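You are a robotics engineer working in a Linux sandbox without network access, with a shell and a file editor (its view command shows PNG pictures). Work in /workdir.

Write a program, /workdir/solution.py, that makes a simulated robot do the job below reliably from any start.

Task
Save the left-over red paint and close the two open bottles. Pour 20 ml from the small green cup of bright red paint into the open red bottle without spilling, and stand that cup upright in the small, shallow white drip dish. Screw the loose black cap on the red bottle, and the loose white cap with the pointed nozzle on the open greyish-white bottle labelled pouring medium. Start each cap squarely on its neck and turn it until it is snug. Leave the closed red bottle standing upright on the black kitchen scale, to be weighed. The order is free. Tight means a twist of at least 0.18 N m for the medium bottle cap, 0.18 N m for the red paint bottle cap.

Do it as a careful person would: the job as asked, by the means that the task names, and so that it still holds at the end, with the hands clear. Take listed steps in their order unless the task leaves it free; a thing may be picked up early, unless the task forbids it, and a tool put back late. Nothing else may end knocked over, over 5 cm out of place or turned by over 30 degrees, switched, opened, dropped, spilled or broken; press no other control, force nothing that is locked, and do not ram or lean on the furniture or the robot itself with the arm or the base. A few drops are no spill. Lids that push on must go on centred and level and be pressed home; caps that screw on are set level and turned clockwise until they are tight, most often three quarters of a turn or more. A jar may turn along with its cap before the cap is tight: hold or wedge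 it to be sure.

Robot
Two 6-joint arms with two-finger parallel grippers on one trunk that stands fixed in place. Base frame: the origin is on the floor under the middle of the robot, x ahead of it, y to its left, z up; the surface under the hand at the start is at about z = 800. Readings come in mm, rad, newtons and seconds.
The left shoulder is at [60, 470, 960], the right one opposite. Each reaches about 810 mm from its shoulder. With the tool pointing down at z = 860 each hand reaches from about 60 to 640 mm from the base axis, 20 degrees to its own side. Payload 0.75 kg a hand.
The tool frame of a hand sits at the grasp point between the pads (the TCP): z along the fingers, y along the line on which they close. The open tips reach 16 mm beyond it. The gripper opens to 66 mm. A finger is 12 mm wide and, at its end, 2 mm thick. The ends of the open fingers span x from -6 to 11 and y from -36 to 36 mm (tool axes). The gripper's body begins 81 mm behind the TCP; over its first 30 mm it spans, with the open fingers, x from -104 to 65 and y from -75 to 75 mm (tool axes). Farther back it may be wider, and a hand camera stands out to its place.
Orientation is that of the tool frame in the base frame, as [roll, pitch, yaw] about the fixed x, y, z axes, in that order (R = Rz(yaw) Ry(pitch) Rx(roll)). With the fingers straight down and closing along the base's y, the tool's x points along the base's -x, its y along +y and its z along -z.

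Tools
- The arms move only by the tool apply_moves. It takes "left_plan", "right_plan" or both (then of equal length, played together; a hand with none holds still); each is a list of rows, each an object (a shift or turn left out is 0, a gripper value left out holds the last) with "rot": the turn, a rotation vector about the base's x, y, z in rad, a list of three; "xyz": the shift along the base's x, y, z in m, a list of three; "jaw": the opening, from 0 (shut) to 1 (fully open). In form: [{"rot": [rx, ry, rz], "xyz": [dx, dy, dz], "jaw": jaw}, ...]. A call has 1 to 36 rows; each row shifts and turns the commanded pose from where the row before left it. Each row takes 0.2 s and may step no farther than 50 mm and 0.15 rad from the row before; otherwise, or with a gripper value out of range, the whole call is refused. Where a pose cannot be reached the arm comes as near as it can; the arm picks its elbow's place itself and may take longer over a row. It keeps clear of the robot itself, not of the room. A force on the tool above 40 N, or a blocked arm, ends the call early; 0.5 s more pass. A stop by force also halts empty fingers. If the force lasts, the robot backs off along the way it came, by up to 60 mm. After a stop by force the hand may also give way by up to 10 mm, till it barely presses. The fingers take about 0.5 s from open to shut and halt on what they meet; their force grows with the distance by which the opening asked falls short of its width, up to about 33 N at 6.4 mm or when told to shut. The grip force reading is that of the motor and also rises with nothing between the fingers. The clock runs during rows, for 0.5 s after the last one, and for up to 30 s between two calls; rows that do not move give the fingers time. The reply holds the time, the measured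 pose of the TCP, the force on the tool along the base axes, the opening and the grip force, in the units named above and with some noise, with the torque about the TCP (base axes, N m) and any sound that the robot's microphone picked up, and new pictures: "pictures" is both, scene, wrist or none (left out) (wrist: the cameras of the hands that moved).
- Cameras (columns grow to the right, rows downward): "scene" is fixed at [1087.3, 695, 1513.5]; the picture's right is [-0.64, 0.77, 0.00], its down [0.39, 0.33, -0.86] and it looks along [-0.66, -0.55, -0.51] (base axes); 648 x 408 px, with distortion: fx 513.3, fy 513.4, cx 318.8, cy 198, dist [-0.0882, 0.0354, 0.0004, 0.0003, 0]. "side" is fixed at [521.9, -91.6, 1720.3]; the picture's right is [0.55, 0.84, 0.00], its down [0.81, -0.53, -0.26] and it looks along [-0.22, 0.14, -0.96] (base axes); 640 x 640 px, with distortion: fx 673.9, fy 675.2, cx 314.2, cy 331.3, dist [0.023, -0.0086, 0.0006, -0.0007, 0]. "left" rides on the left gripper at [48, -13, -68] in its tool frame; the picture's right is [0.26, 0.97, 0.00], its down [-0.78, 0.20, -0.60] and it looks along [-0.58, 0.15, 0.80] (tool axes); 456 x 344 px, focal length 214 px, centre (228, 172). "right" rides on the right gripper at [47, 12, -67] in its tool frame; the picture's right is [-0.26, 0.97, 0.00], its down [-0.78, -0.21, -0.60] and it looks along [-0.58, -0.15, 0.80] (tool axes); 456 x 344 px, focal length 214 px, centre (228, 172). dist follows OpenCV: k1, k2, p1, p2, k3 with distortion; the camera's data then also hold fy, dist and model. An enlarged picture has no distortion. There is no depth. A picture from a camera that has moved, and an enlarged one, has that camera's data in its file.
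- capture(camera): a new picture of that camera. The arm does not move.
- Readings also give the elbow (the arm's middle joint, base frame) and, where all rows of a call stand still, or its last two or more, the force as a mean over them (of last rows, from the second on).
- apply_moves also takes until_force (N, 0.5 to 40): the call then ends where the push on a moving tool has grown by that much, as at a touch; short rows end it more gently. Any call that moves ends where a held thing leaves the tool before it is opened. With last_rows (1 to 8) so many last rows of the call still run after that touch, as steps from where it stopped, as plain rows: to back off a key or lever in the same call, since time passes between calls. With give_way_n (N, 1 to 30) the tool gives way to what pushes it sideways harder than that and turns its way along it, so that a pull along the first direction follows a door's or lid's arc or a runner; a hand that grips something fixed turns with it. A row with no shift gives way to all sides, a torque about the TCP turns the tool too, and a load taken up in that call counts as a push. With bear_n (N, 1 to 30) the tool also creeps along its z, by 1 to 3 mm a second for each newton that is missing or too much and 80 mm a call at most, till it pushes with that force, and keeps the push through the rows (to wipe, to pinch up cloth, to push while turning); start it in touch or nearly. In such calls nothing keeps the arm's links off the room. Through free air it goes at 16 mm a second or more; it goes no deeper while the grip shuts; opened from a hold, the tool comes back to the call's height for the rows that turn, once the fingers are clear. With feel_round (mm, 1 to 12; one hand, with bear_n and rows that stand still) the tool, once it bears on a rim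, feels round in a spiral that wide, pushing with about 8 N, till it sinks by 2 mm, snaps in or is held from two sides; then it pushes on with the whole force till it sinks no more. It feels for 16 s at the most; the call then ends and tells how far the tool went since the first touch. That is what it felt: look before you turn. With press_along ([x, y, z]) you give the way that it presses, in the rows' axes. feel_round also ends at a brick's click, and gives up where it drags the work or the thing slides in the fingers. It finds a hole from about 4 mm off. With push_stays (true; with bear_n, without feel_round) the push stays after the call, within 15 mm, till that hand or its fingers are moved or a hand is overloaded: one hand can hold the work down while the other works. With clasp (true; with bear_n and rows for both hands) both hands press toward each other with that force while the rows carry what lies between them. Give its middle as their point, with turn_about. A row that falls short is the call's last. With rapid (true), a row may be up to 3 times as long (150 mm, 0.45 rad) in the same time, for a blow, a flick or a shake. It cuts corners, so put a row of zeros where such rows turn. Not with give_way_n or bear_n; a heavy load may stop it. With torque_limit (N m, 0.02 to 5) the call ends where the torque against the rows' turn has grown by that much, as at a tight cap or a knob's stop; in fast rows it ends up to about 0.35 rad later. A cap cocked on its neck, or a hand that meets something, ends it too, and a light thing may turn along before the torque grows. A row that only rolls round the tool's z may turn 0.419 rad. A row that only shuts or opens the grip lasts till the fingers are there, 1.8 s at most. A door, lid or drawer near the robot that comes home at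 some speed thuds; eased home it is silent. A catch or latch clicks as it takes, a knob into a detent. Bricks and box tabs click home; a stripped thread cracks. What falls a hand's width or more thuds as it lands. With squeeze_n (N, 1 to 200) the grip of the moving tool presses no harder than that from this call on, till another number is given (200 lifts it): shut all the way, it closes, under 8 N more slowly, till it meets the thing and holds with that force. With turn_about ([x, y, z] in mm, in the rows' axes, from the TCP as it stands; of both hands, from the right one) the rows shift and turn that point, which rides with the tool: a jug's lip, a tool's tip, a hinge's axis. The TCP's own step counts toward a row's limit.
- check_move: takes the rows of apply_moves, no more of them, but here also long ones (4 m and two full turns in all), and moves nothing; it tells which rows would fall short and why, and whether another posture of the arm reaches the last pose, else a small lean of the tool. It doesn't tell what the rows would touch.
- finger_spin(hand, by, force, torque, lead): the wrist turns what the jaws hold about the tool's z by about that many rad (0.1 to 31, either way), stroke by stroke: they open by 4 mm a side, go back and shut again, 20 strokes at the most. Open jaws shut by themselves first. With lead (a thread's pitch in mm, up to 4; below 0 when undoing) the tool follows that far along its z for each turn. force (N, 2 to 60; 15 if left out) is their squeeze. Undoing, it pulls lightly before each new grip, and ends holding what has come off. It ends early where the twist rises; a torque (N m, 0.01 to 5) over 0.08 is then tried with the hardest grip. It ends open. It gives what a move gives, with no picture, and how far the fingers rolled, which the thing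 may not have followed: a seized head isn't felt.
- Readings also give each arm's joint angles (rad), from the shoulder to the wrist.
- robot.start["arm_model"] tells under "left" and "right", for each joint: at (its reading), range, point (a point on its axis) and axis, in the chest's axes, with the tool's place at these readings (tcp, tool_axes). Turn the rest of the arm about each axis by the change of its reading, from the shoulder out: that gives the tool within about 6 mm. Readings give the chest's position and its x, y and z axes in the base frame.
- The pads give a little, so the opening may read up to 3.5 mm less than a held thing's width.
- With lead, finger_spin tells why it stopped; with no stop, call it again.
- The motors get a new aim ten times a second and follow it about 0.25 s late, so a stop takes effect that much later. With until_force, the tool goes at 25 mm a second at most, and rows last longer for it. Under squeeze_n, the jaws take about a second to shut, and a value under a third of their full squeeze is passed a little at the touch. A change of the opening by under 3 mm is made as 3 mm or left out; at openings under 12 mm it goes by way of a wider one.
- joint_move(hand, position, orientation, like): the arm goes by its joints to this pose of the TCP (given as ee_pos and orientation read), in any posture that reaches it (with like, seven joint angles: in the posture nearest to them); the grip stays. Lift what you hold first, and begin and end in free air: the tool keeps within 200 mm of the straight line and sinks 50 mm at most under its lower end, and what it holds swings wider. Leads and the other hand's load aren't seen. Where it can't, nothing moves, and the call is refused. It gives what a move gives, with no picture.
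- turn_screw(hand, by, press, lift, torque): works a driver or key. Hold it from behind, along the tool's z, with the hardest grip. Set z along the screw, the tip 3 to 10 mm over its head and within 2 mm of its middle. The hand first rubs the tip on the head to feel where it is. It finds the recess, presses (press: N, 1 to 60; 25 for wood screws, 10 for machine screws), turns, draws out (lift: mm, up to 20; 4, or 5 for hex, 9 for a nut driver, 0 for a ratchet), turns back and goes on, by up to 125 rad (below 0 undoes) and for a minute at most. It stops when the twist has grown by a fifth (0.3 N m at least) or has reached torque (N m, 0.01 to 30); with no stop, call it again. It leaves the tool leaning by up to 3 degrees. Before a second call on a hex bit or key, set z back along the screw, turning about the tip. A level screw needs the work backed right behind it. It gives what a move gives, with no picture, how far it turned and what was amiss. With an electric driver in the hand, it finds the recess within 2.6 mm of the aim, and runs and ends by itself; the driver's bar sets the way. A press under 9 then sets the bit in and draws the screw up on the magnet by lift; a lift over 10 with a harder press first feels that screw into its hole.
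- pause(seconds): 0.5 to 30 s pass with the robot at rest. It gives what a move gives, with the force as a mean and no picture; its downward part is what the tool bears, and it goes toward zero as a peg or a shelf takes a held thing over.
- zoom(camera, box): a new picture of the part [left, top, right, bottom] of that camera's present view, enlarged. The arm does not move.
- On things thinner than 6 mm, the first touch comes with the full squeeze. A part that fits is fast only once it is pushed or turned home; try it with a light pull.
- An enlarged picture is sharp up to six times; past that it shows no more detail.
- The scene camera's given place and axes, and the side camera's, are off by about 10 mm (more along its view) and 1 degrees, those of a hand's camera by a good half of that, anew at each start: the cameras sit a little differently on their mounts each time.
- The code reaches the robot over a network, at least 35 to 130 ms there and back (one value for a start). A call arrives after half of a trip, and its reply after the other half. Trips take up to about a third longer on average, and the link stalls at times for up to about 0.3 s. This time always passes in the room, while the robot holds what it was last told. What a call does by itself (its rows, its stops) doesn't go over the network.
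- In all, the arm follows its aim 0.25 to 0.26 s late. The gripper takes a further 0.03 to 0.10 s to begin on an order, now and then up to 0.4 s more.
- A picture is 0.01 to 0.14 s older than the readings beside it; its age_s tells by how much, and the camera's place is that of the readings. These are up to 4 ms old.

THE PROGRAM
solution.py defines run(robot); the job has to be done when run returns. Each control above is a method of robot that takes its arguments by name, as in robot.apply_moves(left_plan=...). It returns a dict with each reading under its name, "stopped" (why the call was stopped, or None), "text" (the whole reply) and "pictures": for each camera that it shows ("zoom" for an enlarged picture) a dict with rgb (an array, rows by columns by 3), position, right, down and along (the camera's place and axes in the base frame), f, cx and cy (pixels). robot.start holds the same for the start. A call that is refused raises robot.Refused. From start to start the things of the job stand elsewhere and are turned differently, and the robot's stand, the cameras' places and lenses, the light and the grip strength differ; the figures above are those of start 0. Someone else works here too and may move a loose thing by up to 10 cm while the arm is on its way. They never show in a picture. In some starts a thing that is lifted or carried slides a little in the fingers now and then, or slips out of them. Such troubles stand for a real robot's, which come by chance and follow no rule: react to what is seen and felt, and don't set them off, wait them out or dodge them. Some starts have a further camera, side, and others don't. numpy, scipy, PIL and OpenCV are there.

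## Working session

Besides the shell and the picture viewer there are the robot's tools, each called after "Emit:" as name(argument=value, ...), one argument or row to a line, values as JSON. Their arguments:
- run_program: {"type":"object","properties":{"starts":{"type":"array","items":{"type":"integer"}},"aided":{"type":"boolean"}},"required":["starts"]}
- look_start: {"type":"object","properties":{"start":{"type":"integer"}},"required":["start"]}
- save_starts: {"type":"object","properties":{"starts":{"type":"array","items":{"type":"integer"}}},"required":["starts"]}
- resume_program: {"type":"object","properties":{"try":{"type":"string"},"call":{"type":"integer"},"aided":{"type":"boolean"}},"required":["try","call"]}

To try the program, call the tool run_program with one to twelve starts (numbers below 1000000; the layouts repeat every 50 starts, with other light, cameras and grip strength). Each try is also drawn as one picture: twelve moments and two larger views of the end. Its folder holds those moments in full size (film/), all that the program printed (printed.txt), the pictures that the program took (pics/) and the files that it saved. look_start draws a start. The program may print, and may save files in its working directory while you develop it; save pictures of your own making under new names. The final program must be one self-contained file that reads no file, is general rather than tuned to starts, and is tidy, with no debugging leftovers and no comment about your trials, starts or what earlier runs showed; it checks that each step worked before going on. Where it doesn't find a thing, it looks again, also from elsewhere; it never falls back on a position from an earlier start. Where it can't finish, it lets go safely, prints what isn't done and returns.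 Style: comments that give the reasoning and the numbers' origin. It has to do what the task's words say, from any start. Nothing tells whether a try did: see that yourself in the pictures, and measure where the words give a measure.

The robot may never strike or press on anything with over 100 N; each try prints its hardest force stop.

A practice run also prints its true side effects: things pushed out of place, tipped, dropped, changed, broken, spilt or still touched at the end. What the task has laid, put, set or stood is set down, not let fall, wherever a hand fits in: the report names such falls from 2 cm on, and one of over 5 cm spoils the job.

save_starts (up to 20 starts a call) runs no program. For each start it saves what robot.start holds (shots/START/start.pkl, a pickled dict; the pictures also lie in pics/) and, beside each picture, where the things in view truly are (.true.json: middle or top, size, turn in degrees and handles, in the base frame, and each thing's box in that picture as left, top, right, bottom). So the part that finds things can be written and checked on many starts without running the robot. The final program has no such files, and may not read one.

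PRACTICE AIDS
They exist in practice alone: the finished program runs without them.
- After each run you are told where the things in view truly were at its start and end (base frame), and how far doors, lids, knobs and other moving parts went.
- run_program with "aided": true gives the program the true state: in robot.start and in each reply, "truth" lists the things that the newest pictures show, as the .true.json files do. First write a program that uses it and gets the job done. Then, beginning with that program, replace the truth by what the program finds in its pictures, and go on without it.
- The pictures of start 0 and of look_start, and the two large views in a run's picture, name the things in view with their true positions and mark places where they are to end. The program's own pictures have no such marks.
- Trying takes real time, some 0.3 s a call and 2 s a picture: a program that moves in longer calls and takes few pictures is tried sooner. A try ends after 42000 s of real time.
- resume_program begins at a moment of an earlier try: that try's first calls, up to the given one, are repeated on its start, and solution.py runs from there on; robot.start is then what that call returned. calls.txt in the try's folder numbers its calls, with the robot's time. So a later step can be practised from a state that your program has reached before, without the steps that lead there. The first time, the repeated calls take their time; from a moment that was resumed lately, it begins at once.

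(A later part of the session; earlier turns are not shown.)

View /workdir/dev/m1.png

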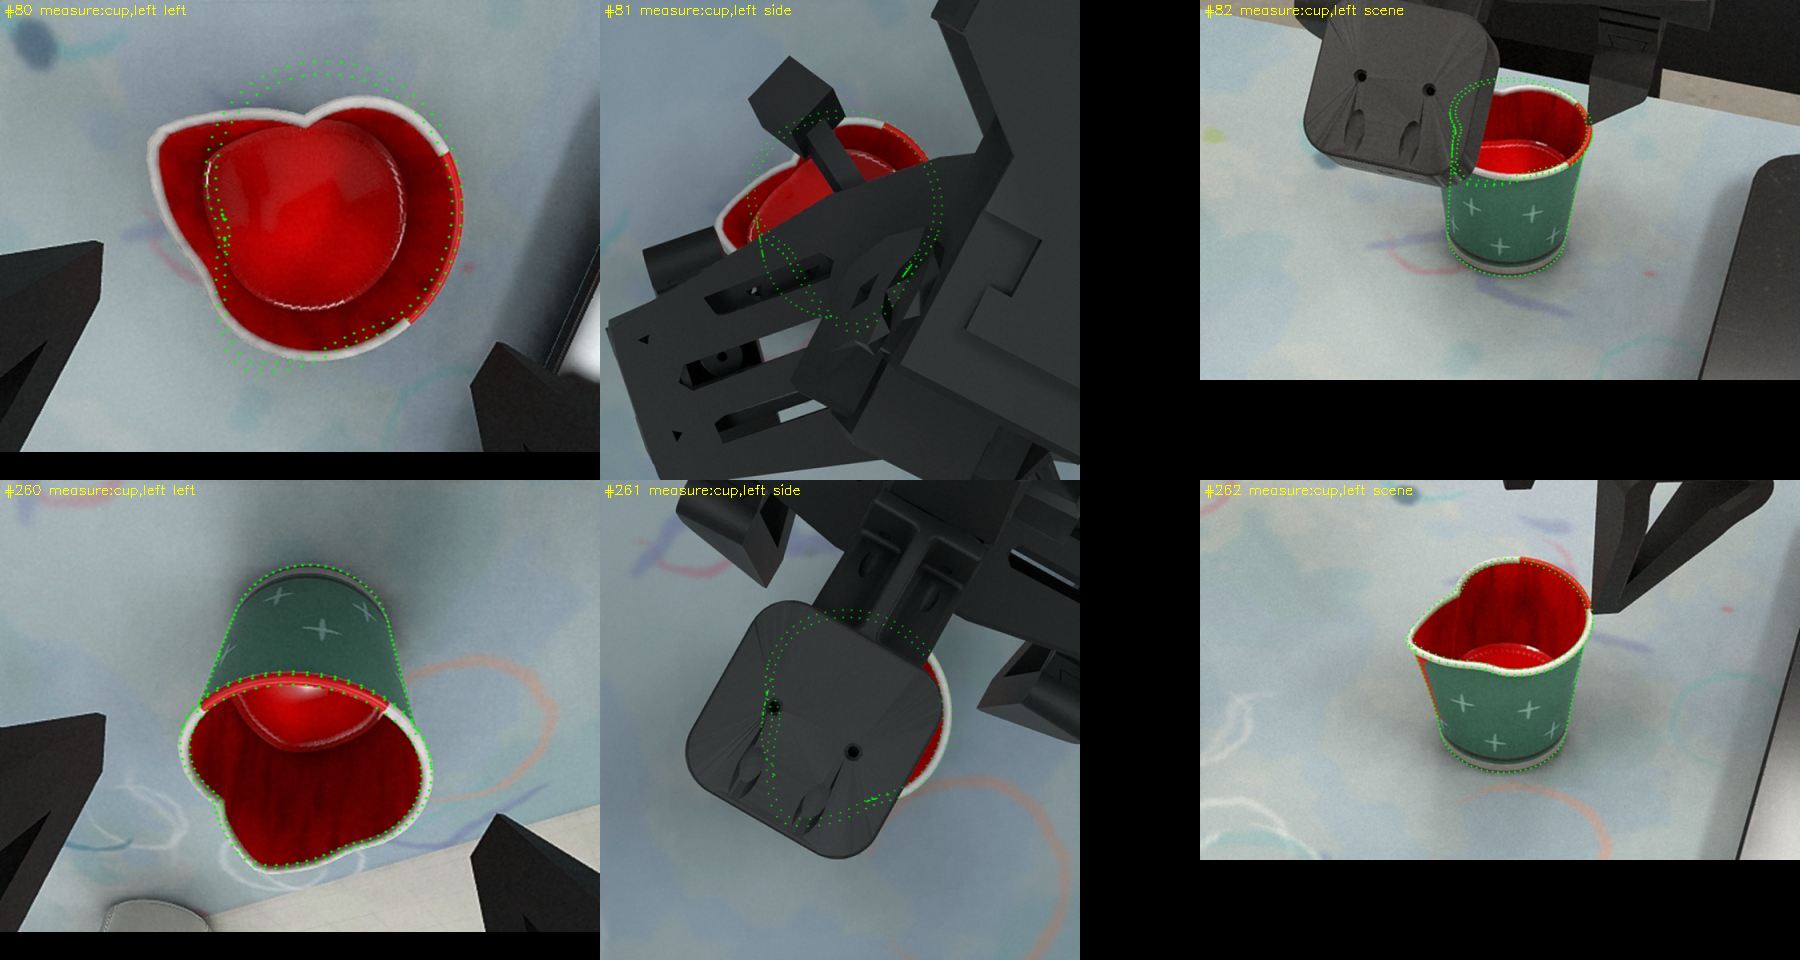

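```bash
cd /workdir; ls; ls dev dev/src; wc -l dev/src/*; ls runs | tail -20
```

```text
__pycache__
dev
pics
runs
shots
solution.py
start0
dev:
an1.py
an2.py
base0.py
build.sh
dbg.py
digits.txt
disp.pkl
e1.py
e10.py
e11.py
e12.py
e13.py
e2.py
e3.py
e4.py
e5.py
e6.py
e7.py
e8.py
e9.py
ed.py
fing.py
lag.py
layouts.py
lib.py
lib_v1.py
loc0.py
loc1.py
lv.py
m1.png
m2.png
m_a.txt
m_b.txt
mock.py
mock_extra.py
mont.py
mv.py
mv2.py
nt.sh
off.py
pourshow.py
show.py
src
src_029
survey.py
t.py
t2.py
t3.py
t4.py
t5.py
t6.py
t7.py
t8.py
tfind.py
x.py
x0.py

dev/src:
00_head.py
10_geom.py
20_table.py
30_arm.py
40_link.py
50_shape.py
55_things.py
60_find.py
65_scale.py
70_plan.py
80_job.py
    20 dev/src/00_head.py
   123 dev/src/10_geom.py
   131 dev/src/20_table.py
   374 dev/src/30_arm.py
   135 dev/src/40_link.py
   123 dev/src/50_shape.py
    84 dev/src/55_things.py
   209 dev/src/60_find.py
    43 dev/src/65_scale.py
   355 dev/src/70_plan.py
   441 dev/src/80_job.py
  2038 total
028_start0
028_start7
029_start60
029_start61
029_start62
029_start63
029_start64
029_start65
030_start64
031_start0
032_start0
032_start64
033_start66
033_start67
033_start68
033_start69
033_start70
033_start71
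033_start72
033_start73
```

```bash
cd /workdir/dev/src; cat 00_head.py 10_geom.py 20_table.py 30_arm.py
```

```text
from collections import namedtuple
from functools import partial
from itertools import count, product

import cv2
import numpy as np
from scipy.ndimage import maximum_filter, maximum_filter1d
from scipy.optimize import least_squares
from scipy.sparse.csgraph import dijkstra
from scipy.spatial.transform import Rotation

TABLE_Z = 800.0
OPEN = 66.0  # the fingers' widest opening (mm)
UP = np.array([0.0, 0.0, 1.0])


class Trouble(Exception):
    """A step did not work; the text says how that showed."""


# ---------------------------------------------------------------- geometry

def turn(rotvec):
    return cv2.Rodrigues(np.asarray(rotvec, float))[0]


def rotvec(matrix):
    return Rotation.from_matrix(matrix).as_rotvec()


def rot_y(a):
    c, s = np.cos(a), np.sin(a)
    return np.array([[c, 0, s], [0, 1, 0], [-s, 0, c]])


def rot_z(a):
    c, s = np.cos(a), np.sin(a)
    return np.array([[c, -s, 0], [s, c, 0], [0, 0, 1]])


def norm(v):
    return np.linalg.norm(v, axis=-1)


def unit(v):
    return v / norm(v)[..., None]


def wrap(a):
    return (a + np.pi) % (2 * np.pi) - np.pi


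def bearing(v):
    return np.arctan2(v[1], v[0])


def heading(a):
    return np.array([np.cos(a), np.sin(a), 0.0])


def jacobian(f, x, step=1e-5):
    """f(x) and its derivatives, which lie along the last axis."""
    y = f(x)
    return y, np.stack([(f(x + d) - y) / step for d in np.eye(len(x)) * step], -1)


class Pose:
    """A place p (mm) and axes R (as columns)."""

    def __init__(self, p, R=np.eye(3)):
        self.p, self.R = np.array(p, float), np.array(R, float)

    def __mul__(self, other):
        return Pose(self.at(other.p), self.R @ other.R)

    def at(self, local):
        return np.asarray(local, float) @ self.R.T + self.p

    def inverse(self):
        return Pose(-self.R.T @ self.p, self.R.T)

    def shifted(self, d):
        return Pose(self.p + d, self.R)

    def plus(self, x):
        """Shifted by x[:3] and turned about its own place by x[3:]."""
        return Pose(self.p + x[:3], turn(x[3:]) @ self.R)

    def minus(self, other):
        return np.r_[self.p - other.p, rotvec(self.R @ other.R.T)]

    def turned_about(self, point, rotation):
        return Pose(point + rotation @ (self.p - point), rotation @ self.R)

    @property
    def axis(self):
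        return self.R[:, 2]


class View:
    """A picture, freed of distortion, and the pose of its camera."""

    def __init__(self, picture):
        u, _, vt = np.linalg.svd(np.transpose([picture[k] for k in ("right", "down", "along")]))
        self.pose = Pose(picture["position"], u @ vt)
        # The given centre counts from the picture's corner, arrays from the first pixel's middle.
        self.f, self.centre = picture["f"], np.array([picture["cx"], picture["cy"]]) - 0.5
        self.K = np.array([[self.f, 0, self.centre[0]], [0, self.f, self.centre[1]], [0, 0, 1]])
        self.rgb = np.ascontiguousarray(picture["rgb"])
        if picture.get("dist") is not None:
            lens = self.K.copy()
            lens[1, 1] = picture.get("fy", self.f)
            self.rgb = cv2.undistort(self.rgb, lens, np.array(picture["dist"], float), None, self.K)
        self.size = np.array(self.rgb.shape[1::-1])

    def pixels(self, points):
        d = (np.asarray(points, float) - self.pose.p) @ self.pose.R
        return d[..., :2] / np.maximum(d[..., 2:], 1e-3) * self.f + self.centre

    def rays(self, pixels):
        flat = (np.asarray(pixels, float) - self.centre) / self.f
        return np.concatenate([flat, np.ones_like(flat[..., :1])], -1) @ self.pose.R.T

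    def on_level(self, pixels, z):
        rays = self.rays(pixels)
        return self.pose.p + rays * (z - self.pose.p[2]) / rays[..., 2:]

    def inside(self, pixels, margin=2):
        return ((pixels >= margin) & (pixels <= self.size - 1 - margin)).all(-1)

    def level_to_pixels(self, corner, step):
        """Homography from a level grid (columns along y, rows along x) to the picture."""
        return self.K @ self.pose.R.T @ np.transpose([[0, step, 0], [step, 0, 0], corner - self.pose.p])


def sample(image, pixels):
    """Bilinear values of an image at an array of pixels of any shape."""
    flat = pixels.reshape(-1, 2).astype(np.float32)
    rows = np.resize(flat, (len(flat) // 1024 + 1, 1024, 2))
    values = cv2.remap(image, rows, None, cv2.INTER_LINEAR, borderMode=cv2.BORDER_REPLICATE)
    return values.reshape((-1,) + image.shape[2:])[:len(flat)].reshape(pixels.shape[:-1] + image.shape[2:])


# ---------------------------------------------------------------- the table top as a map

class TableMap:
    """The paint marks on the table, seen from above. Any picture that shows some of them can be
    matched to it, which gives that camera's true pose to about half a millimetre."""

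    CORNER = np.array([150.0, -620.0, TABLE_Z])  # the map covers all that the hands can reach
    SIZE = np.array([720, 1240])

    def __init__(self, views):
        self.source = views[0].pose
        self.layers = {step: (np.zeros((*self.SIZE // step, 3), np.float32),
                              np.zeros(self.SIZE // step, np.float32)) for step in (1, 2)}
        for view in views:
            self.add(view)

    def add(self, view):
        """Fills what the map still lacks from a picture whose pose is right."""
        for step, (marks, known) in self.layers.items():
            new, valid = self.flatten(view, step)
            gap = valid > known
            marks[gap], known[gap] = new[gap], 1

    def flatten(self, view, step):
        """The picture laid on the table, as local contrast in brightness and two hues; logarithms
        make that the same for any exposure, colour cast and soft shadow."""
        rgb = view.rgb.astype(np.float32)
        grey = rgb.mean(2)
        rays = view.rays(np.stack(np.meshgrid(*map(np.arange, view.size)), -1))
        steep = -rays[..., 2] / norm(rays)
        grain = (view.pose.p[2] - TABLE_Z) / view.f / np.maximum(steep, 0.01) ** 2  # mm a pixel
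        # The table is pale: dark or strongly coloured pixels are the robot and the things on it.
        good = (grey > 0.45 * np.percentile(grey, 85)) & (rgb.min(2) > 0.5 * rgb.max(2))
        good = cv2.erode((good & (steep > 0.35) & (grain < 5)).astype(np.uint8), np.ones((5, 5)), borderValue=0)
        warp = view.level_to_pixels(self.CORNER, step)
        size, flags = tuple(self.SIZE[::-1] // step), cv2.INTER_LINEAR | cv2.WARP_INVERSE_MAP
        valid = cv2.warpPerspective(good * 255, warp, size, flags=flags) > 250
        valid &= np.add.outer(warp[2, 1] * np.arange(size[1]), warp[2, 0] * np.arange(size[0])) + warp[2, 2] > 0
        marks = np.zeros((*valid.shape, 3), np.float32)
        if valid.any():
            rgb = cv2.GaussianBlur(rgb, None, max(0.3, 0.5 * step / np.median(grain[good > 0])))
            x, y, w, h = cv2.boundingRect(valid.astype(np.uint8))
            part = np.s_[y:y + h, x:x + w]
            log = np.log(cv2.warpPerspective(rgb, warp, size, flags=flags)[part] + 8)
            ok = valid[part].astype(np.float32)
            tones = np.stack([0.7 * log.mean(2), log[..., 0] - log[..., 1], log[..., 2] - log[..., 1]], -1)

            def blurred(mm):
                weight = np.maximum(cv2.GaussianBlur(ok, None, mm / step), 1e-3)
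                return cv2.GaussianBlur(tones * ok[..., None], None, mm / step) / weight[..., None]

            # The marks are 2 to 10 mm wide and differ by some 3 % from what lies around them.
            marks[part] = np.tanh((blurred(1 + step / 2) - blurred(4 + 2 * step)) / 0.03) * ok[..., None]
        return marks, valid.astype(np.float32)

    def match(self, view, step, half, reach):
        """Patches of the picture, where they lie in the map, and how sharply each is fixed."""
        marks, valid = self.flatten(view, step)
        chart, known = self.layers[step]
        h, r = half // step, reach // step
        usable = (cv2.blur(valid, (2 * h + 1,) * 2) > 0.6) & (cv2.blur(known, (2 * h + 1,) * 2) > 0.3)
        seen, found, sharpness = [], [], []
        for i, j in np.argwhere(usable[h + r:-h - r:h, h + r:-h - r:h]) * h + h + r:
            score = cv2.matchTemplate(chart[i - h - r:i + h + r + 1, j - h - r:j + h + r + 1],
                                      marks[i - h:i + h + 1, j - h:j + h + 1], cv2.TM_CCORR_NORMED)
            a, b = np.unravel_index(score.argmax(), score.shape)
            if score[a, b] < 0.3 or min(a, b) == 0 or max(a, b) == 2 * r:
                continue
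            w = score[a - 1:a + 2, b - 1:b + 2].astype(float)
            mixed = (w[0, 2] + w[2, 0] - w[0, 0] - w[2, 2]) / 4
            curve = np.array([[2 * w[1, 1] - w[0, 1] - w[2, 1], mixed], [mixed, 2 * w[1, 1] - w[1, 0] - w[1, 2]]])
            values, vectors = np.linalg.eigh(curve)
            if values[0] <= 0:
                continue
            fraction = np.linalg.solve(curve, np.array([w[2, 1] - w[0, 1], w[1, 2] - w[1, 0]]) / 2)
            seen.append(self.CORNER + step * np.array([i, j, 0]))
            found.append(seen[-1] + step * np.r_[np.clip(fraction, -1, 1) + [a - r, b - r], 0])
            # A patch on a straight line is fixed across the line only; the peak's shape tells.
            sharpness.append((vectors * np.sqrt(60 * values / (1.02 - w[1, 1]))).T / step)
        return np.array(seen), np.array(found), np.array(sharpness)

    @staticmethod
    def slide(pose, points):
        """How points of the table move there, as a function of a change of their camera's pose."""
        rays = (points - pose.p) @ pose.R

        def moved(x):
            camera = pose.plus(x)
            turned = rays @ camera.R.T
            return (camera.p + turned * (TABLE_Z - camera.p[2]) / turned[:, 2:] - points)[:, :2]
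        return jacobian(moved, np.zeros(6))[1]

    def locate(self, view, doubt):
        """Corrects view.pose, which may be off by about doubt (mm, rad). Returns the normal matrix
        of the fit and how it depends on the pose of the map's own camera, or None."""
        guess, prior = view.pose, np.diag(1 / np.repeat(doubt, 3))
        stages = [(2, 24, 56), (2, 24, 14)] if doubt[0] > 4 else [(2, 24, 10)]
        for step, half, reach in stages + [(1, 18, 4)]:
            seen, found, sharpness = self.match(view, step, half, reach)
            if len(seen) < 15:
                view.pose = guess
                return None
            J, miss, off = self.slide(view.pose, seen), (found - seen)[:, :2], view.pose.minus(guess)
            x = self.consensus(J, miss, prior, off) if step == 2 else np.zeros(6)
            for _ in range(10):
                left = miss - J @ x
                if step == 1:
                    left = np.einsum("nij,nj->ni", sharpness, left)
                weight = sharpness / (1 + (norm(left) / 2) ** 2)[:, None, None]
                A = (weight @ J).reshape(-1, 6)
                b = np.einsum("nij,nj->ni", weight, miss).ravel()
                x = np.linalg.solve(A.T @ A + prior ** 2, A.T @ b - prior ** 2 @ off)
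            view.pose = view.pose.plus(x)
        view.support = (norm(left) < 2).sum()
        if view.support < max(25, 0.3 * len(seen)):
            view.pose = guess
            return None
        return A.T @ A, A.T @ (weight @ self.slide(self.source, found)).reshape(-1, 6)

    @staticmethod
    def consensus(J, miss, prior, off):
        """The change of pose that most matches agree on, tried from triples of them."""
        def solved(k):
            A = J[k].reshape(-1, 6)
            return np.linalg.solve(A.T @ A + prior ** 2, A.T @ miss[k].ravel() - prior ** 2 @ off)

        def votes(x):
            return np.exp(-norm(miss - J @ x) ** 2 / 18).sum() - 0.2 * norm(prior @ (off + x)) ** 2
        return max(map(solved, np.random.default_rng(0).integers(len(J), size=(300, 3))), key=votes)


# ---------------------------------------------------------------- the arms

def tool_axes(azimuth, tilt=0.0, roll=0.0):
    """Fingers down, then tilted toward the azimuth; at roll 0 the camera trails behind and below."""
    return rot_z(azimuth) @ rot_y(np.pi - tilt) @ rot_z(roll)


class Kinematics:
    """Waist, shoulder, elbow, forearm roll, wrist pitch and wrist roll, with the lengths and
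    ranges that the robot reports (its third joint is a dummy)."""

    def __init__(self, start, name):
        model = start["arm_model"][name]
        points = np.array(model["point"]) + start["chest position"]
        self.side = 1 if name == "left" else -1
        self.shoulder = points[1]
        upper = points[3] - points[1]
        self.upper, self.fore = norm(upper), norm(points[5] - points[3])
        self.hand = norm(np.add(model["tcp"], start["chest position"]) - points[5])
        outward = heading(-self.side * model["at"][0])
        self.crook = np.arctan2(upper @ outward, upper[2]) - model["at"][1]  # the upper arm is L-shaped
        self.low, self.high = np.delete(model["range"], 2, axis=0).T

    def links(self, q):
        """The elbow, the wrist and the tool's pose."""
        waist = rot_z(-self.side * q[0])
        elbow = self.shoulder + waist @ rot_y(q[1] + self.crook)[:, 2] * self.upper
        fore = waist @ rot_y(q[1] + q[2])
        wrist = elbow + fore[:, 2] * self.fore
        R = fore @ rot_z(-self.side * q[3]) @ rot_y(q[4]) @ rot_z(-self.side * q[5])
        return elbow, wrist, Pose(wrist + R[:, 2] * self.hand, R)

    def forward(self, q):
        return self.links(q)[2]

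    def jacobian(self, q):
        here = self.forward(q)
        return jacobian(lambda x: self.forward(x).minus(here), q)[1]

    def inverse(self, pose, like=None, slack=0.0):
        """Joint angles for the pose, elbow up and nearest to like, or None. The wrist keeps slack
        (mm) of its reach in hand, and the joints 0.1 rad of their ranges for their offsets."""
        w = pose.p - pose.axis * self.hand - self.shoulder
        if not 150 < norm(w) < self.upper + self.fore - 1 - slack:
            return None
        bend = np.arccos((w @ w - self.upper ** 2 - self.fore ** 2) / (2 * self.upper * self.fore))
        lean = np.arctan2(norm(w[:2]), w[2]) - np.arctan2(self.fore * np.sin(bend),
                                                          self.upper + self.fore * np.cos(bend))
        M = (rot_z(bearing(w)) @ rot_y(lean + bend)).T @ pose.R
        like = np.zeros(6) if like is None else like
        options = [np.array([-self.side * bearing(w), lean - self.crook, bend + self.crook,
                             -self.side * np.arctan2(k * M[1, 2], k * M[0, 2]),
                             k * np.arccos(np.clip(M[2, 2], -1, 1)),
                             -self.side * np.arctan2(k * M[2, 1], -k * M[2, 0])]) for k in (1, -1)]
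        q = min(options, key=lambda q: abs(q[3] - like[3]))
        if abs(q[4]) < 0.3:
            q = self.calmed(pose, q, like[3], 0.04 if slack else 0.1)
        return q if q is not None and (q > self.low + 0.1).all() and (q < self.high - 0.1).all() else None

    def trace(self, poses, like=None, slack=0.0):
< truncated lines 335-362 >
...gers' rail, the camera, the motor with the block on its stalk, and the wrist.
    BOXES = np.array([[(-21, -76, -99), (21, 76, -73)], [(15, -28, -96), (66, 28, -69)],
                      [(-116, -26, -139), (20, 26, -96)], [(-30, -30, -230), (30, 30, -133)]], float)
    SKIN = np.concatenate([np.stack(np.meshgrid(*[np.linspace(a, b, int((b - a) / 25) + 2) for a, b in zip(*box)]),
                                    -1).reshape(-1, 3) for box in BOXES])

    def __init__(self, kinematics, q, gap):
        self.shoulder, self.gap = kinematics.shoulder, gap
        self.elbow, self.wrist, self.tool = kinematics.links(q)

    def distances(self, points):
        """How far points are from the fingers, and how far from the rest of the arm."""
        def box(outside):
            return norm(np.maximum(outside, 0)) + np.minimum(outside.max(-1), 0)

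        def rod(a, b, radius):
            along = np.clip((points - a) @ (b - a) / ((b - a) @ (b - a)), 0, 1)
            return norm(points - a - along[..., None] * (b - a)) - radius
        local = (points - self.tool.p) @ self.tool.R
        x, y, z = np.moveaxis(local, -1, 0)
        back = np.clip(16 - z, 0, 68)  # the fingers grow wider and thicker from their tips backward
        fingers = box(np.stack([np.maximum(-3 - 0.36 * back - x, x - 8.5 - 0.28 * back),
                                np.maximum(self.gap / 2 - abs(y), abs(y) - self.gap / 2 - 2.5 - 0.4 * back),
                                abs(z + 29) - 45], -1))
        rest = [box(np.maximum(low - local, local - high)) for low, high in self.BOXES]
        return fingers, np.min(rest + [rod(self.wrist, self.elbow, 40), rod(self.elbow, self.shoulder, 60)], 0)

    def hides(self, points, eye):
        """Whether the arm is in the way from points to an eye, which may be the hand's own."""
        steps = np.r_[0:60:2.5, 60:200:10, 200:600:25][:, None]
        fingers, rest = self.distances(points + steps[..., None] * unit(eye - points))
        return ((np.minimum(fingers, rest) < 1) & (steps < norm(eye - points) - 30)).any(0)

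    def points(self):
        """Points on the hand and the forearm, for the other arm to keep away from."""
        fingers = [(x, side * (self.gap / 2 + 3 + 0.4 * back), 16 - back) for side in (-1, 1)
                   for back in range(0, 80, 15) for x in (-3 - 0.36 * back, 8.5 + 0.28 * back)]
        forearm = np.linspace(self.wrist, self.elbow, 10)[:, None] + 35 * np.r_[np.eye(3), -np.eye(3)]
        return np.r_[self.tool.at(self.SKIN), self.tool.at(fingers), forearm.reshape(-1, 3)]


class Calibration:
    """Where a hand and its camera truly are, given the motors' readings. The unknowns are an offset
    for each joint, a sag with the lever of the weight for four of them, and the camera's seat."""

    # Spreads of the unknowns: the wrist's joints carry most of the stated 2 to 6 degrees, the
    # camera's seat is off by some 7 mm and half a degree.
    SPREAD = np.r_[0.015, 0.015, 0.02, 0.05, 0.04, 0.05, [0.01] * 4, [7.0] * 3, [0.007] * 3]
    # What such a model leaves unexplained in one picture's pose (mm, rad).
    SLACK = np.repeat([0.5, 0.002], 3)

    def __init__(self, kinematics, mount):
        self.kin, self.mount = kinematics, mount
        self.x = np.zeros(16)
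        self.sightings = []  # (joint readings, located camera pose, weight matrix)
        self.local = np.zeros(6)  # what the model leaves over at the newest sighting, as joint angles

    def error(self, q, x=None):
        x = self.x if x is None else x
        upper, fore = np.sin(q[1] + self.kin.crook), np.sin(q[1] + q[2])
        ahead = (rot_y(q[1] + q[2]) @ rot_z(q[3]) @ rot_y(q[4]))[:, 2]
        pitch = fore * np.cos(q[3]) * np.cos(q[4]) + np.cos(q[1] + q[2]) * np.sin(q[4])
        levers = [upper + 0.6 * fore + 0.1 * ahead[0], fore + 0.2 * ahead[0],
                  -fore * np.sin(q[3]) * np.sin(q[4]), pitch]
        return x[:6] + np.r_[0, x[6:10] * levers, 0] + self.local

    def seat(self, x=None):
        return self.mount.plus((self.x if x is None else x)[10:])

    def camera(self, q, x=None):
        return self.kin.forward(q + self.error(q, x)) * self.seat(x)

    def add(self, q, pose, normal):
        # Neighbouring patches overlap, so a fit is about three times less sure than it seems.
        spread = 9 * np.linalg.inv(normal + 1e-6 * np.eye(6)) + np.diag(self.SLACK ** 2)
        self.sightings.append((q, pose, np.linalg.cholesky(np.linalg.inv(spread)).T))

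    def misfit(self, x, shifts=None):
        rows = [x / self.SPREAD]
        for k, (q, pose, weight) in enumerate(self.sightings):
            e = weight @ (self.camera(q, x).minus(pose) - (0 if shifts is None else shifts[k]))
            rows.append(e / (1 + e @ e / 25) ** 0.25)  # one bad fit must not bend the whole model
        return np.concatenate(rows)

    def refit(self):
        self.local = np.zeros(6)
        self.x = least_squares(self.misfit, self.x, x_scale=self.SPREAD, max_nfev=6).x

    def anchor(self, q, pose, normal):
        """Makes the model agree with one located picture, for the moves near by."""
        self.local = np.zeros(6)
        true = q + self.error(q)
        J = jacobian(lambda a: (self.kin.forward(a) * self.seat()).minus(pose), true)
        self.local = -np.linalg.solve(J[1].T @ normal @ J[1] / 9 + np.eye(6) / 0.004 ** 2, J[1].T @ normal @ J[0] / 9)


class Arm:
    """Moves one hand to true poses, through the calibration and against the joints' friction."""

    # How far (rad) each joint's command ends up ahead of the joint, after a move down and after a move
    # up its range; measured by stepping the joints to and fro. See also lifting_lag.
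    LAGS = np.array([[-3, 0, 0, -1, -5, -4], [2, -2, 0, 1, 4, 3]]) / 1000

    def __init__(self, link, name):
        start = link.robot.start
        self.link, self.name = link, name
        self.kin = Kinematics(start, name)
        self.cal = Calibration(self.kin, self.read_pose().inverse() * View(start["pictures"][name]).pose)
        self.command = self.read_joints()  # the joint angles of the commanded pose
        self.lags = self.LAGS.copy()
        self.load = None  # the thing in the fingers
        # In front of its shoulder, above everything and out of the fixed cameras' way.
        self.parking = self.kin.inverse(Pose(self.kin.shoulder + [240, 0, 170], tool_axes(0)))

    def reading(self, what):
        return self.link.readings[f"{self.name}_{what}"]

    def read_pose(self):
        return Pose(self.reading("ee_pos"), Rotation.from_euler("xyz", self.reading("orientation")).as_matrix())

    def read_joints(self, pose=None):
        """The joint readings come in steps of 1.5 mrad; the tool's pose is finer and refines them."""
        q = np.delete(self.reading("joint angles"), 2)
        weight = 1 / np.repeat([0.1, 0.0004], 3)
        J = self.kin.jacobian(q) * weight[:, None]
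        miss = (pose or self.read_pose()).minus(self.kin.forward(q)) * weight
        return q + np.linalg.solve(J.T @ J + np.eye(6) / 0.002 ** 2, J.T @ miss)

    @property
    def joints(self):
        q = self.read_joints()
        return q + self.cal.error(q)

    @property
    def pose(self):
        return self.kin.forward(self.joints)

    @property
    def gap(self):
        return self.reading("finger_gap")

    def roll(self, angle):
        """The change of joint angles that rolls the tool clockwise, as seen from behind it."""
        return np.r_[np.zeros(5), -self.kin.side * angle]

    @property
    def rolled(self):
        """How far clockwise the wrist is from the middle of its range."""
        return self.joints @ self.roll(1)

    @property
    def posture(self):
        return Posture(self.kin, self.joints, self.gap)

    def send(self, rows, **options):
        for k in range(0, len(rows), 36):
            stopped = self.link.call("apply_moves", **{f"{self.name}_plan": rows[k:k + 36]}, **options)["stopped"]
            if stopped:
                self.command = self.read_joints()  # a stop leaves the command where the arm is
                raise Trouble(f"the {self.name} arm was {stopped}")

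    def reset(self, q):
        """Goes to joint angles by an absolute pose. Rows are only steps, so from here on the
        commanded pose is known."""
        pose = self.kin.forward(q)
        self.link.call("joint_move", hand=self.name, position=list(pose.p), like=list(np.insert(q, 2, 0)),
                       orientation=list(Rotation.from_matrix(pose.R).as_euler("xyz")))
        self.command = q

    def bear(self, newtons, angle=0.0, **options):
        """Pushes down with a force while the tool rolls clockwise by an angle; returns why the robot
        ended that early, or None. The robot shifts its command for this, so that is only known
        roughly until the next reset or relax."""
        rows = 36 if angle else 12
        plan = [{"rot": list(self.read_pose().axis * angle / rows)}] * rows
        reply = self.link.call("apply_moves", **{f"{self.name}_plan": plan}, bear_n=newtons,
                               press_along=list(-UP), **options)
        q = self.read_joints()
        self.command = q + self.lags.mean(0) + self.lifting_lag(q) / 2
        return reply["stopped"]

    def relax(self):
        """Takes off whatever push a bearing has left, without moving the tool."""
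        self.reset(self.command)

    def play(self, commands, rest=1):
        """Commands joint angles, one set a row, or several rows where the step is too long for one."""
        rows = []
        for command in commands:
            for parts in count(1):
                poses = [self.kin.forward(q) for q in np.linspace(self.command, command, parts + 1)]
                steps = np.array([b.minus(a) for a, b in zip(poses, poses[1:])])
                if norm(steps[:, :3]).max() < 49 and norm(steps[:, 3:]).max() < 0.148 and (
                        abs(command - self.command).max() < parts):
                    break
            rows += [{"xyz": list(step[:3] / 1000), "rot": list(step[3:])} for step in steps]
            self.command = command
        self.send(rows + [{"xyz": [0, 0, 0]}] * rest)

    def lifting_lag(self, q):
        """Where the shoulder or the elbow lifts the arm, it trails in proportion to the weight's lever."""
        elbow, wrist, _ = self.kin.links(q)
        return np.array([0, -9.4e-5 * norm((wrist - self.kin.shoulder)[:2]), -5e-5 * norm((wrist - elbow)[:2]), 0, 0, 0])

    def follow(self, path, rest=1):
        """Goes through true joint angles. Each joint's command is put ahead by the lag that it last
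        had in that direction. The lags are bounded, and with them the push on what is in the way."""
        anchor = q = self.read_joints()
        way, lead, commands = np.full(6, -1), self.command - q, []
        for goal in path:
            goal = goal - self.cal.error(goal - self.cal.error(q))
            moving = abs(goal - anchor) > 0.0012
            way, anchor = np.where(moving, goal > anchor, way), np.where(moving, goal, anchor)
            lead = np.where(moving, self.lags[way, range(6)] + (way == 0) * self.lifting_lag(goal), lead)
            commands.append(goal + lead)
        self.play(commands, rest)
        q = self.read_joints()
        lags = np.clip(self.command - q - (way == 0) * self.lifting_lag(q), -0.025, 0.025)
        self.lags[way[way >= 0], way >= 0] = lags[way >= 0]

    @staticmethod
    def eased(steps):
        """Fractions of a way that start and end gently and at no time exceed 1 / steps a row."""
        ramp = np.arange(1, 4) / 4
        speeds = np.r_[ramp, np.ones(max(0, int(np.ceil(steps)) - 3)), ramp[::-1]] if steps > 1 else np.ones(1)
        return np.cumsum(speeds) / speeds.sum()

    def between(self, start, goal, t):
        """The pose at the share t of a straight way. The tool turns with the arm's plane, which
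        spares the wrist; what is upright at both ends stays upright."""
        def plane(p):
            return rot_z(bearing(p - self.kin.shoulder))
        first, p = plane(start.p).T @ start.R, start.p + t * (goal.p - start.p)
        return Pose(p, plane(p) @ turn(t * rotvec(plane(goal.p).T @ goal.R @ first.T)) @ first)

    def straight(self, start, goal, speed, like):
        """Joint angles along a straight line at speed (mm/s), or None if it leaves the arm's reach."""
        way = goal.minus(start)
        steps = self.eased(max(norm(way[:3]), 250 * norm(way[3:])) / (0.2 * speed))
        return self.kin.trace([self.between(start, goal, t) for t in steps], like)

    def line(self, goal, speed=120):
        path = self.straight(self.pose, goal, speed, self.joints)
        if path is None:
            raise Trouble(f"the {self.name} arm can't reach {goal.p.round()}")
        self.follow(path)

    def swing(self, goal, speed=200):
        """Goes to joint angles along a straight line in joint space."""
        q = self.joints
        poses = [self.kin.forward(q + t * (goal - q)) for t in np.linspace(0, 1, 9)]
        steps = np.array([b.minus(a) for a, b in zip(poses, poses[1:])])
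        length = 8 * max(norm(steps[:, :3]).max(), 290 * norm(steps[:, 3:]).max())
        self.follow([q + t * (goal - q) for t in self.eased(length / (0.2 * speed))])

    def settle(self, goal, within=0.7, point=(0, 0, 0), height=None, tries=6):
        """Takes out what friction has left, for a point given in the tool's frame: to within so many
        mm, or those of height up and down. The shoulder and elbow move in jerks of a millimetre or
        two, so the last bit is left to the light joints at the cost of a few tenths of a degree."""
        allowed, offset = np.array([within, within, height or within]), Pose(point)
        weight = np.r_[within / allowed / 0.3, [1 / 0.005] * 3]
        for _ in range(tries):
            q = self.joints
            here = self.kin.forward(q) * offset
            miss = (goal * offset).minus(here)
            if norm(miss[:3] / allowed) < 1 and norm(miss[3:]) < 0.017 * max(1, within):
                break
            J = jacobian(lambda x: (self.kin.forward(x) * offset).minus(here), q)[1] * weight[:, None]
            best = None
            for held, jerk in (([1, 2], 0), ([1], 3), ([], 8)):
                damping = np.full(6, 1 / 0.05)
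                damping[held] = 1e6
                dq = np.linalg.solve(J.T @ J + np.diag(damping ** 2), J.T @ (miss * weight))
                cost = norm(J @ dq - miss * weight) ** 2 + jerk
                if best is None or cost < best[0]:
                    best = cost, dq
            self.follow([q + best[1]], rest=2)

    def go(self, goal, speed=120, **tolerance):
        self.line(goal, speed)
        self.settle(goal, **tolerance)

    def jaws(self, gap, squeeze=200):
        """Opens to gap (mm) or, at 0, shuts with a force of squeeze (N)."""
        self.send([{"jaw": float(gap) / OPEN}] + [{"xyz": [0, 0, 0]}] * 3, squeeze_n=squeeze)
```

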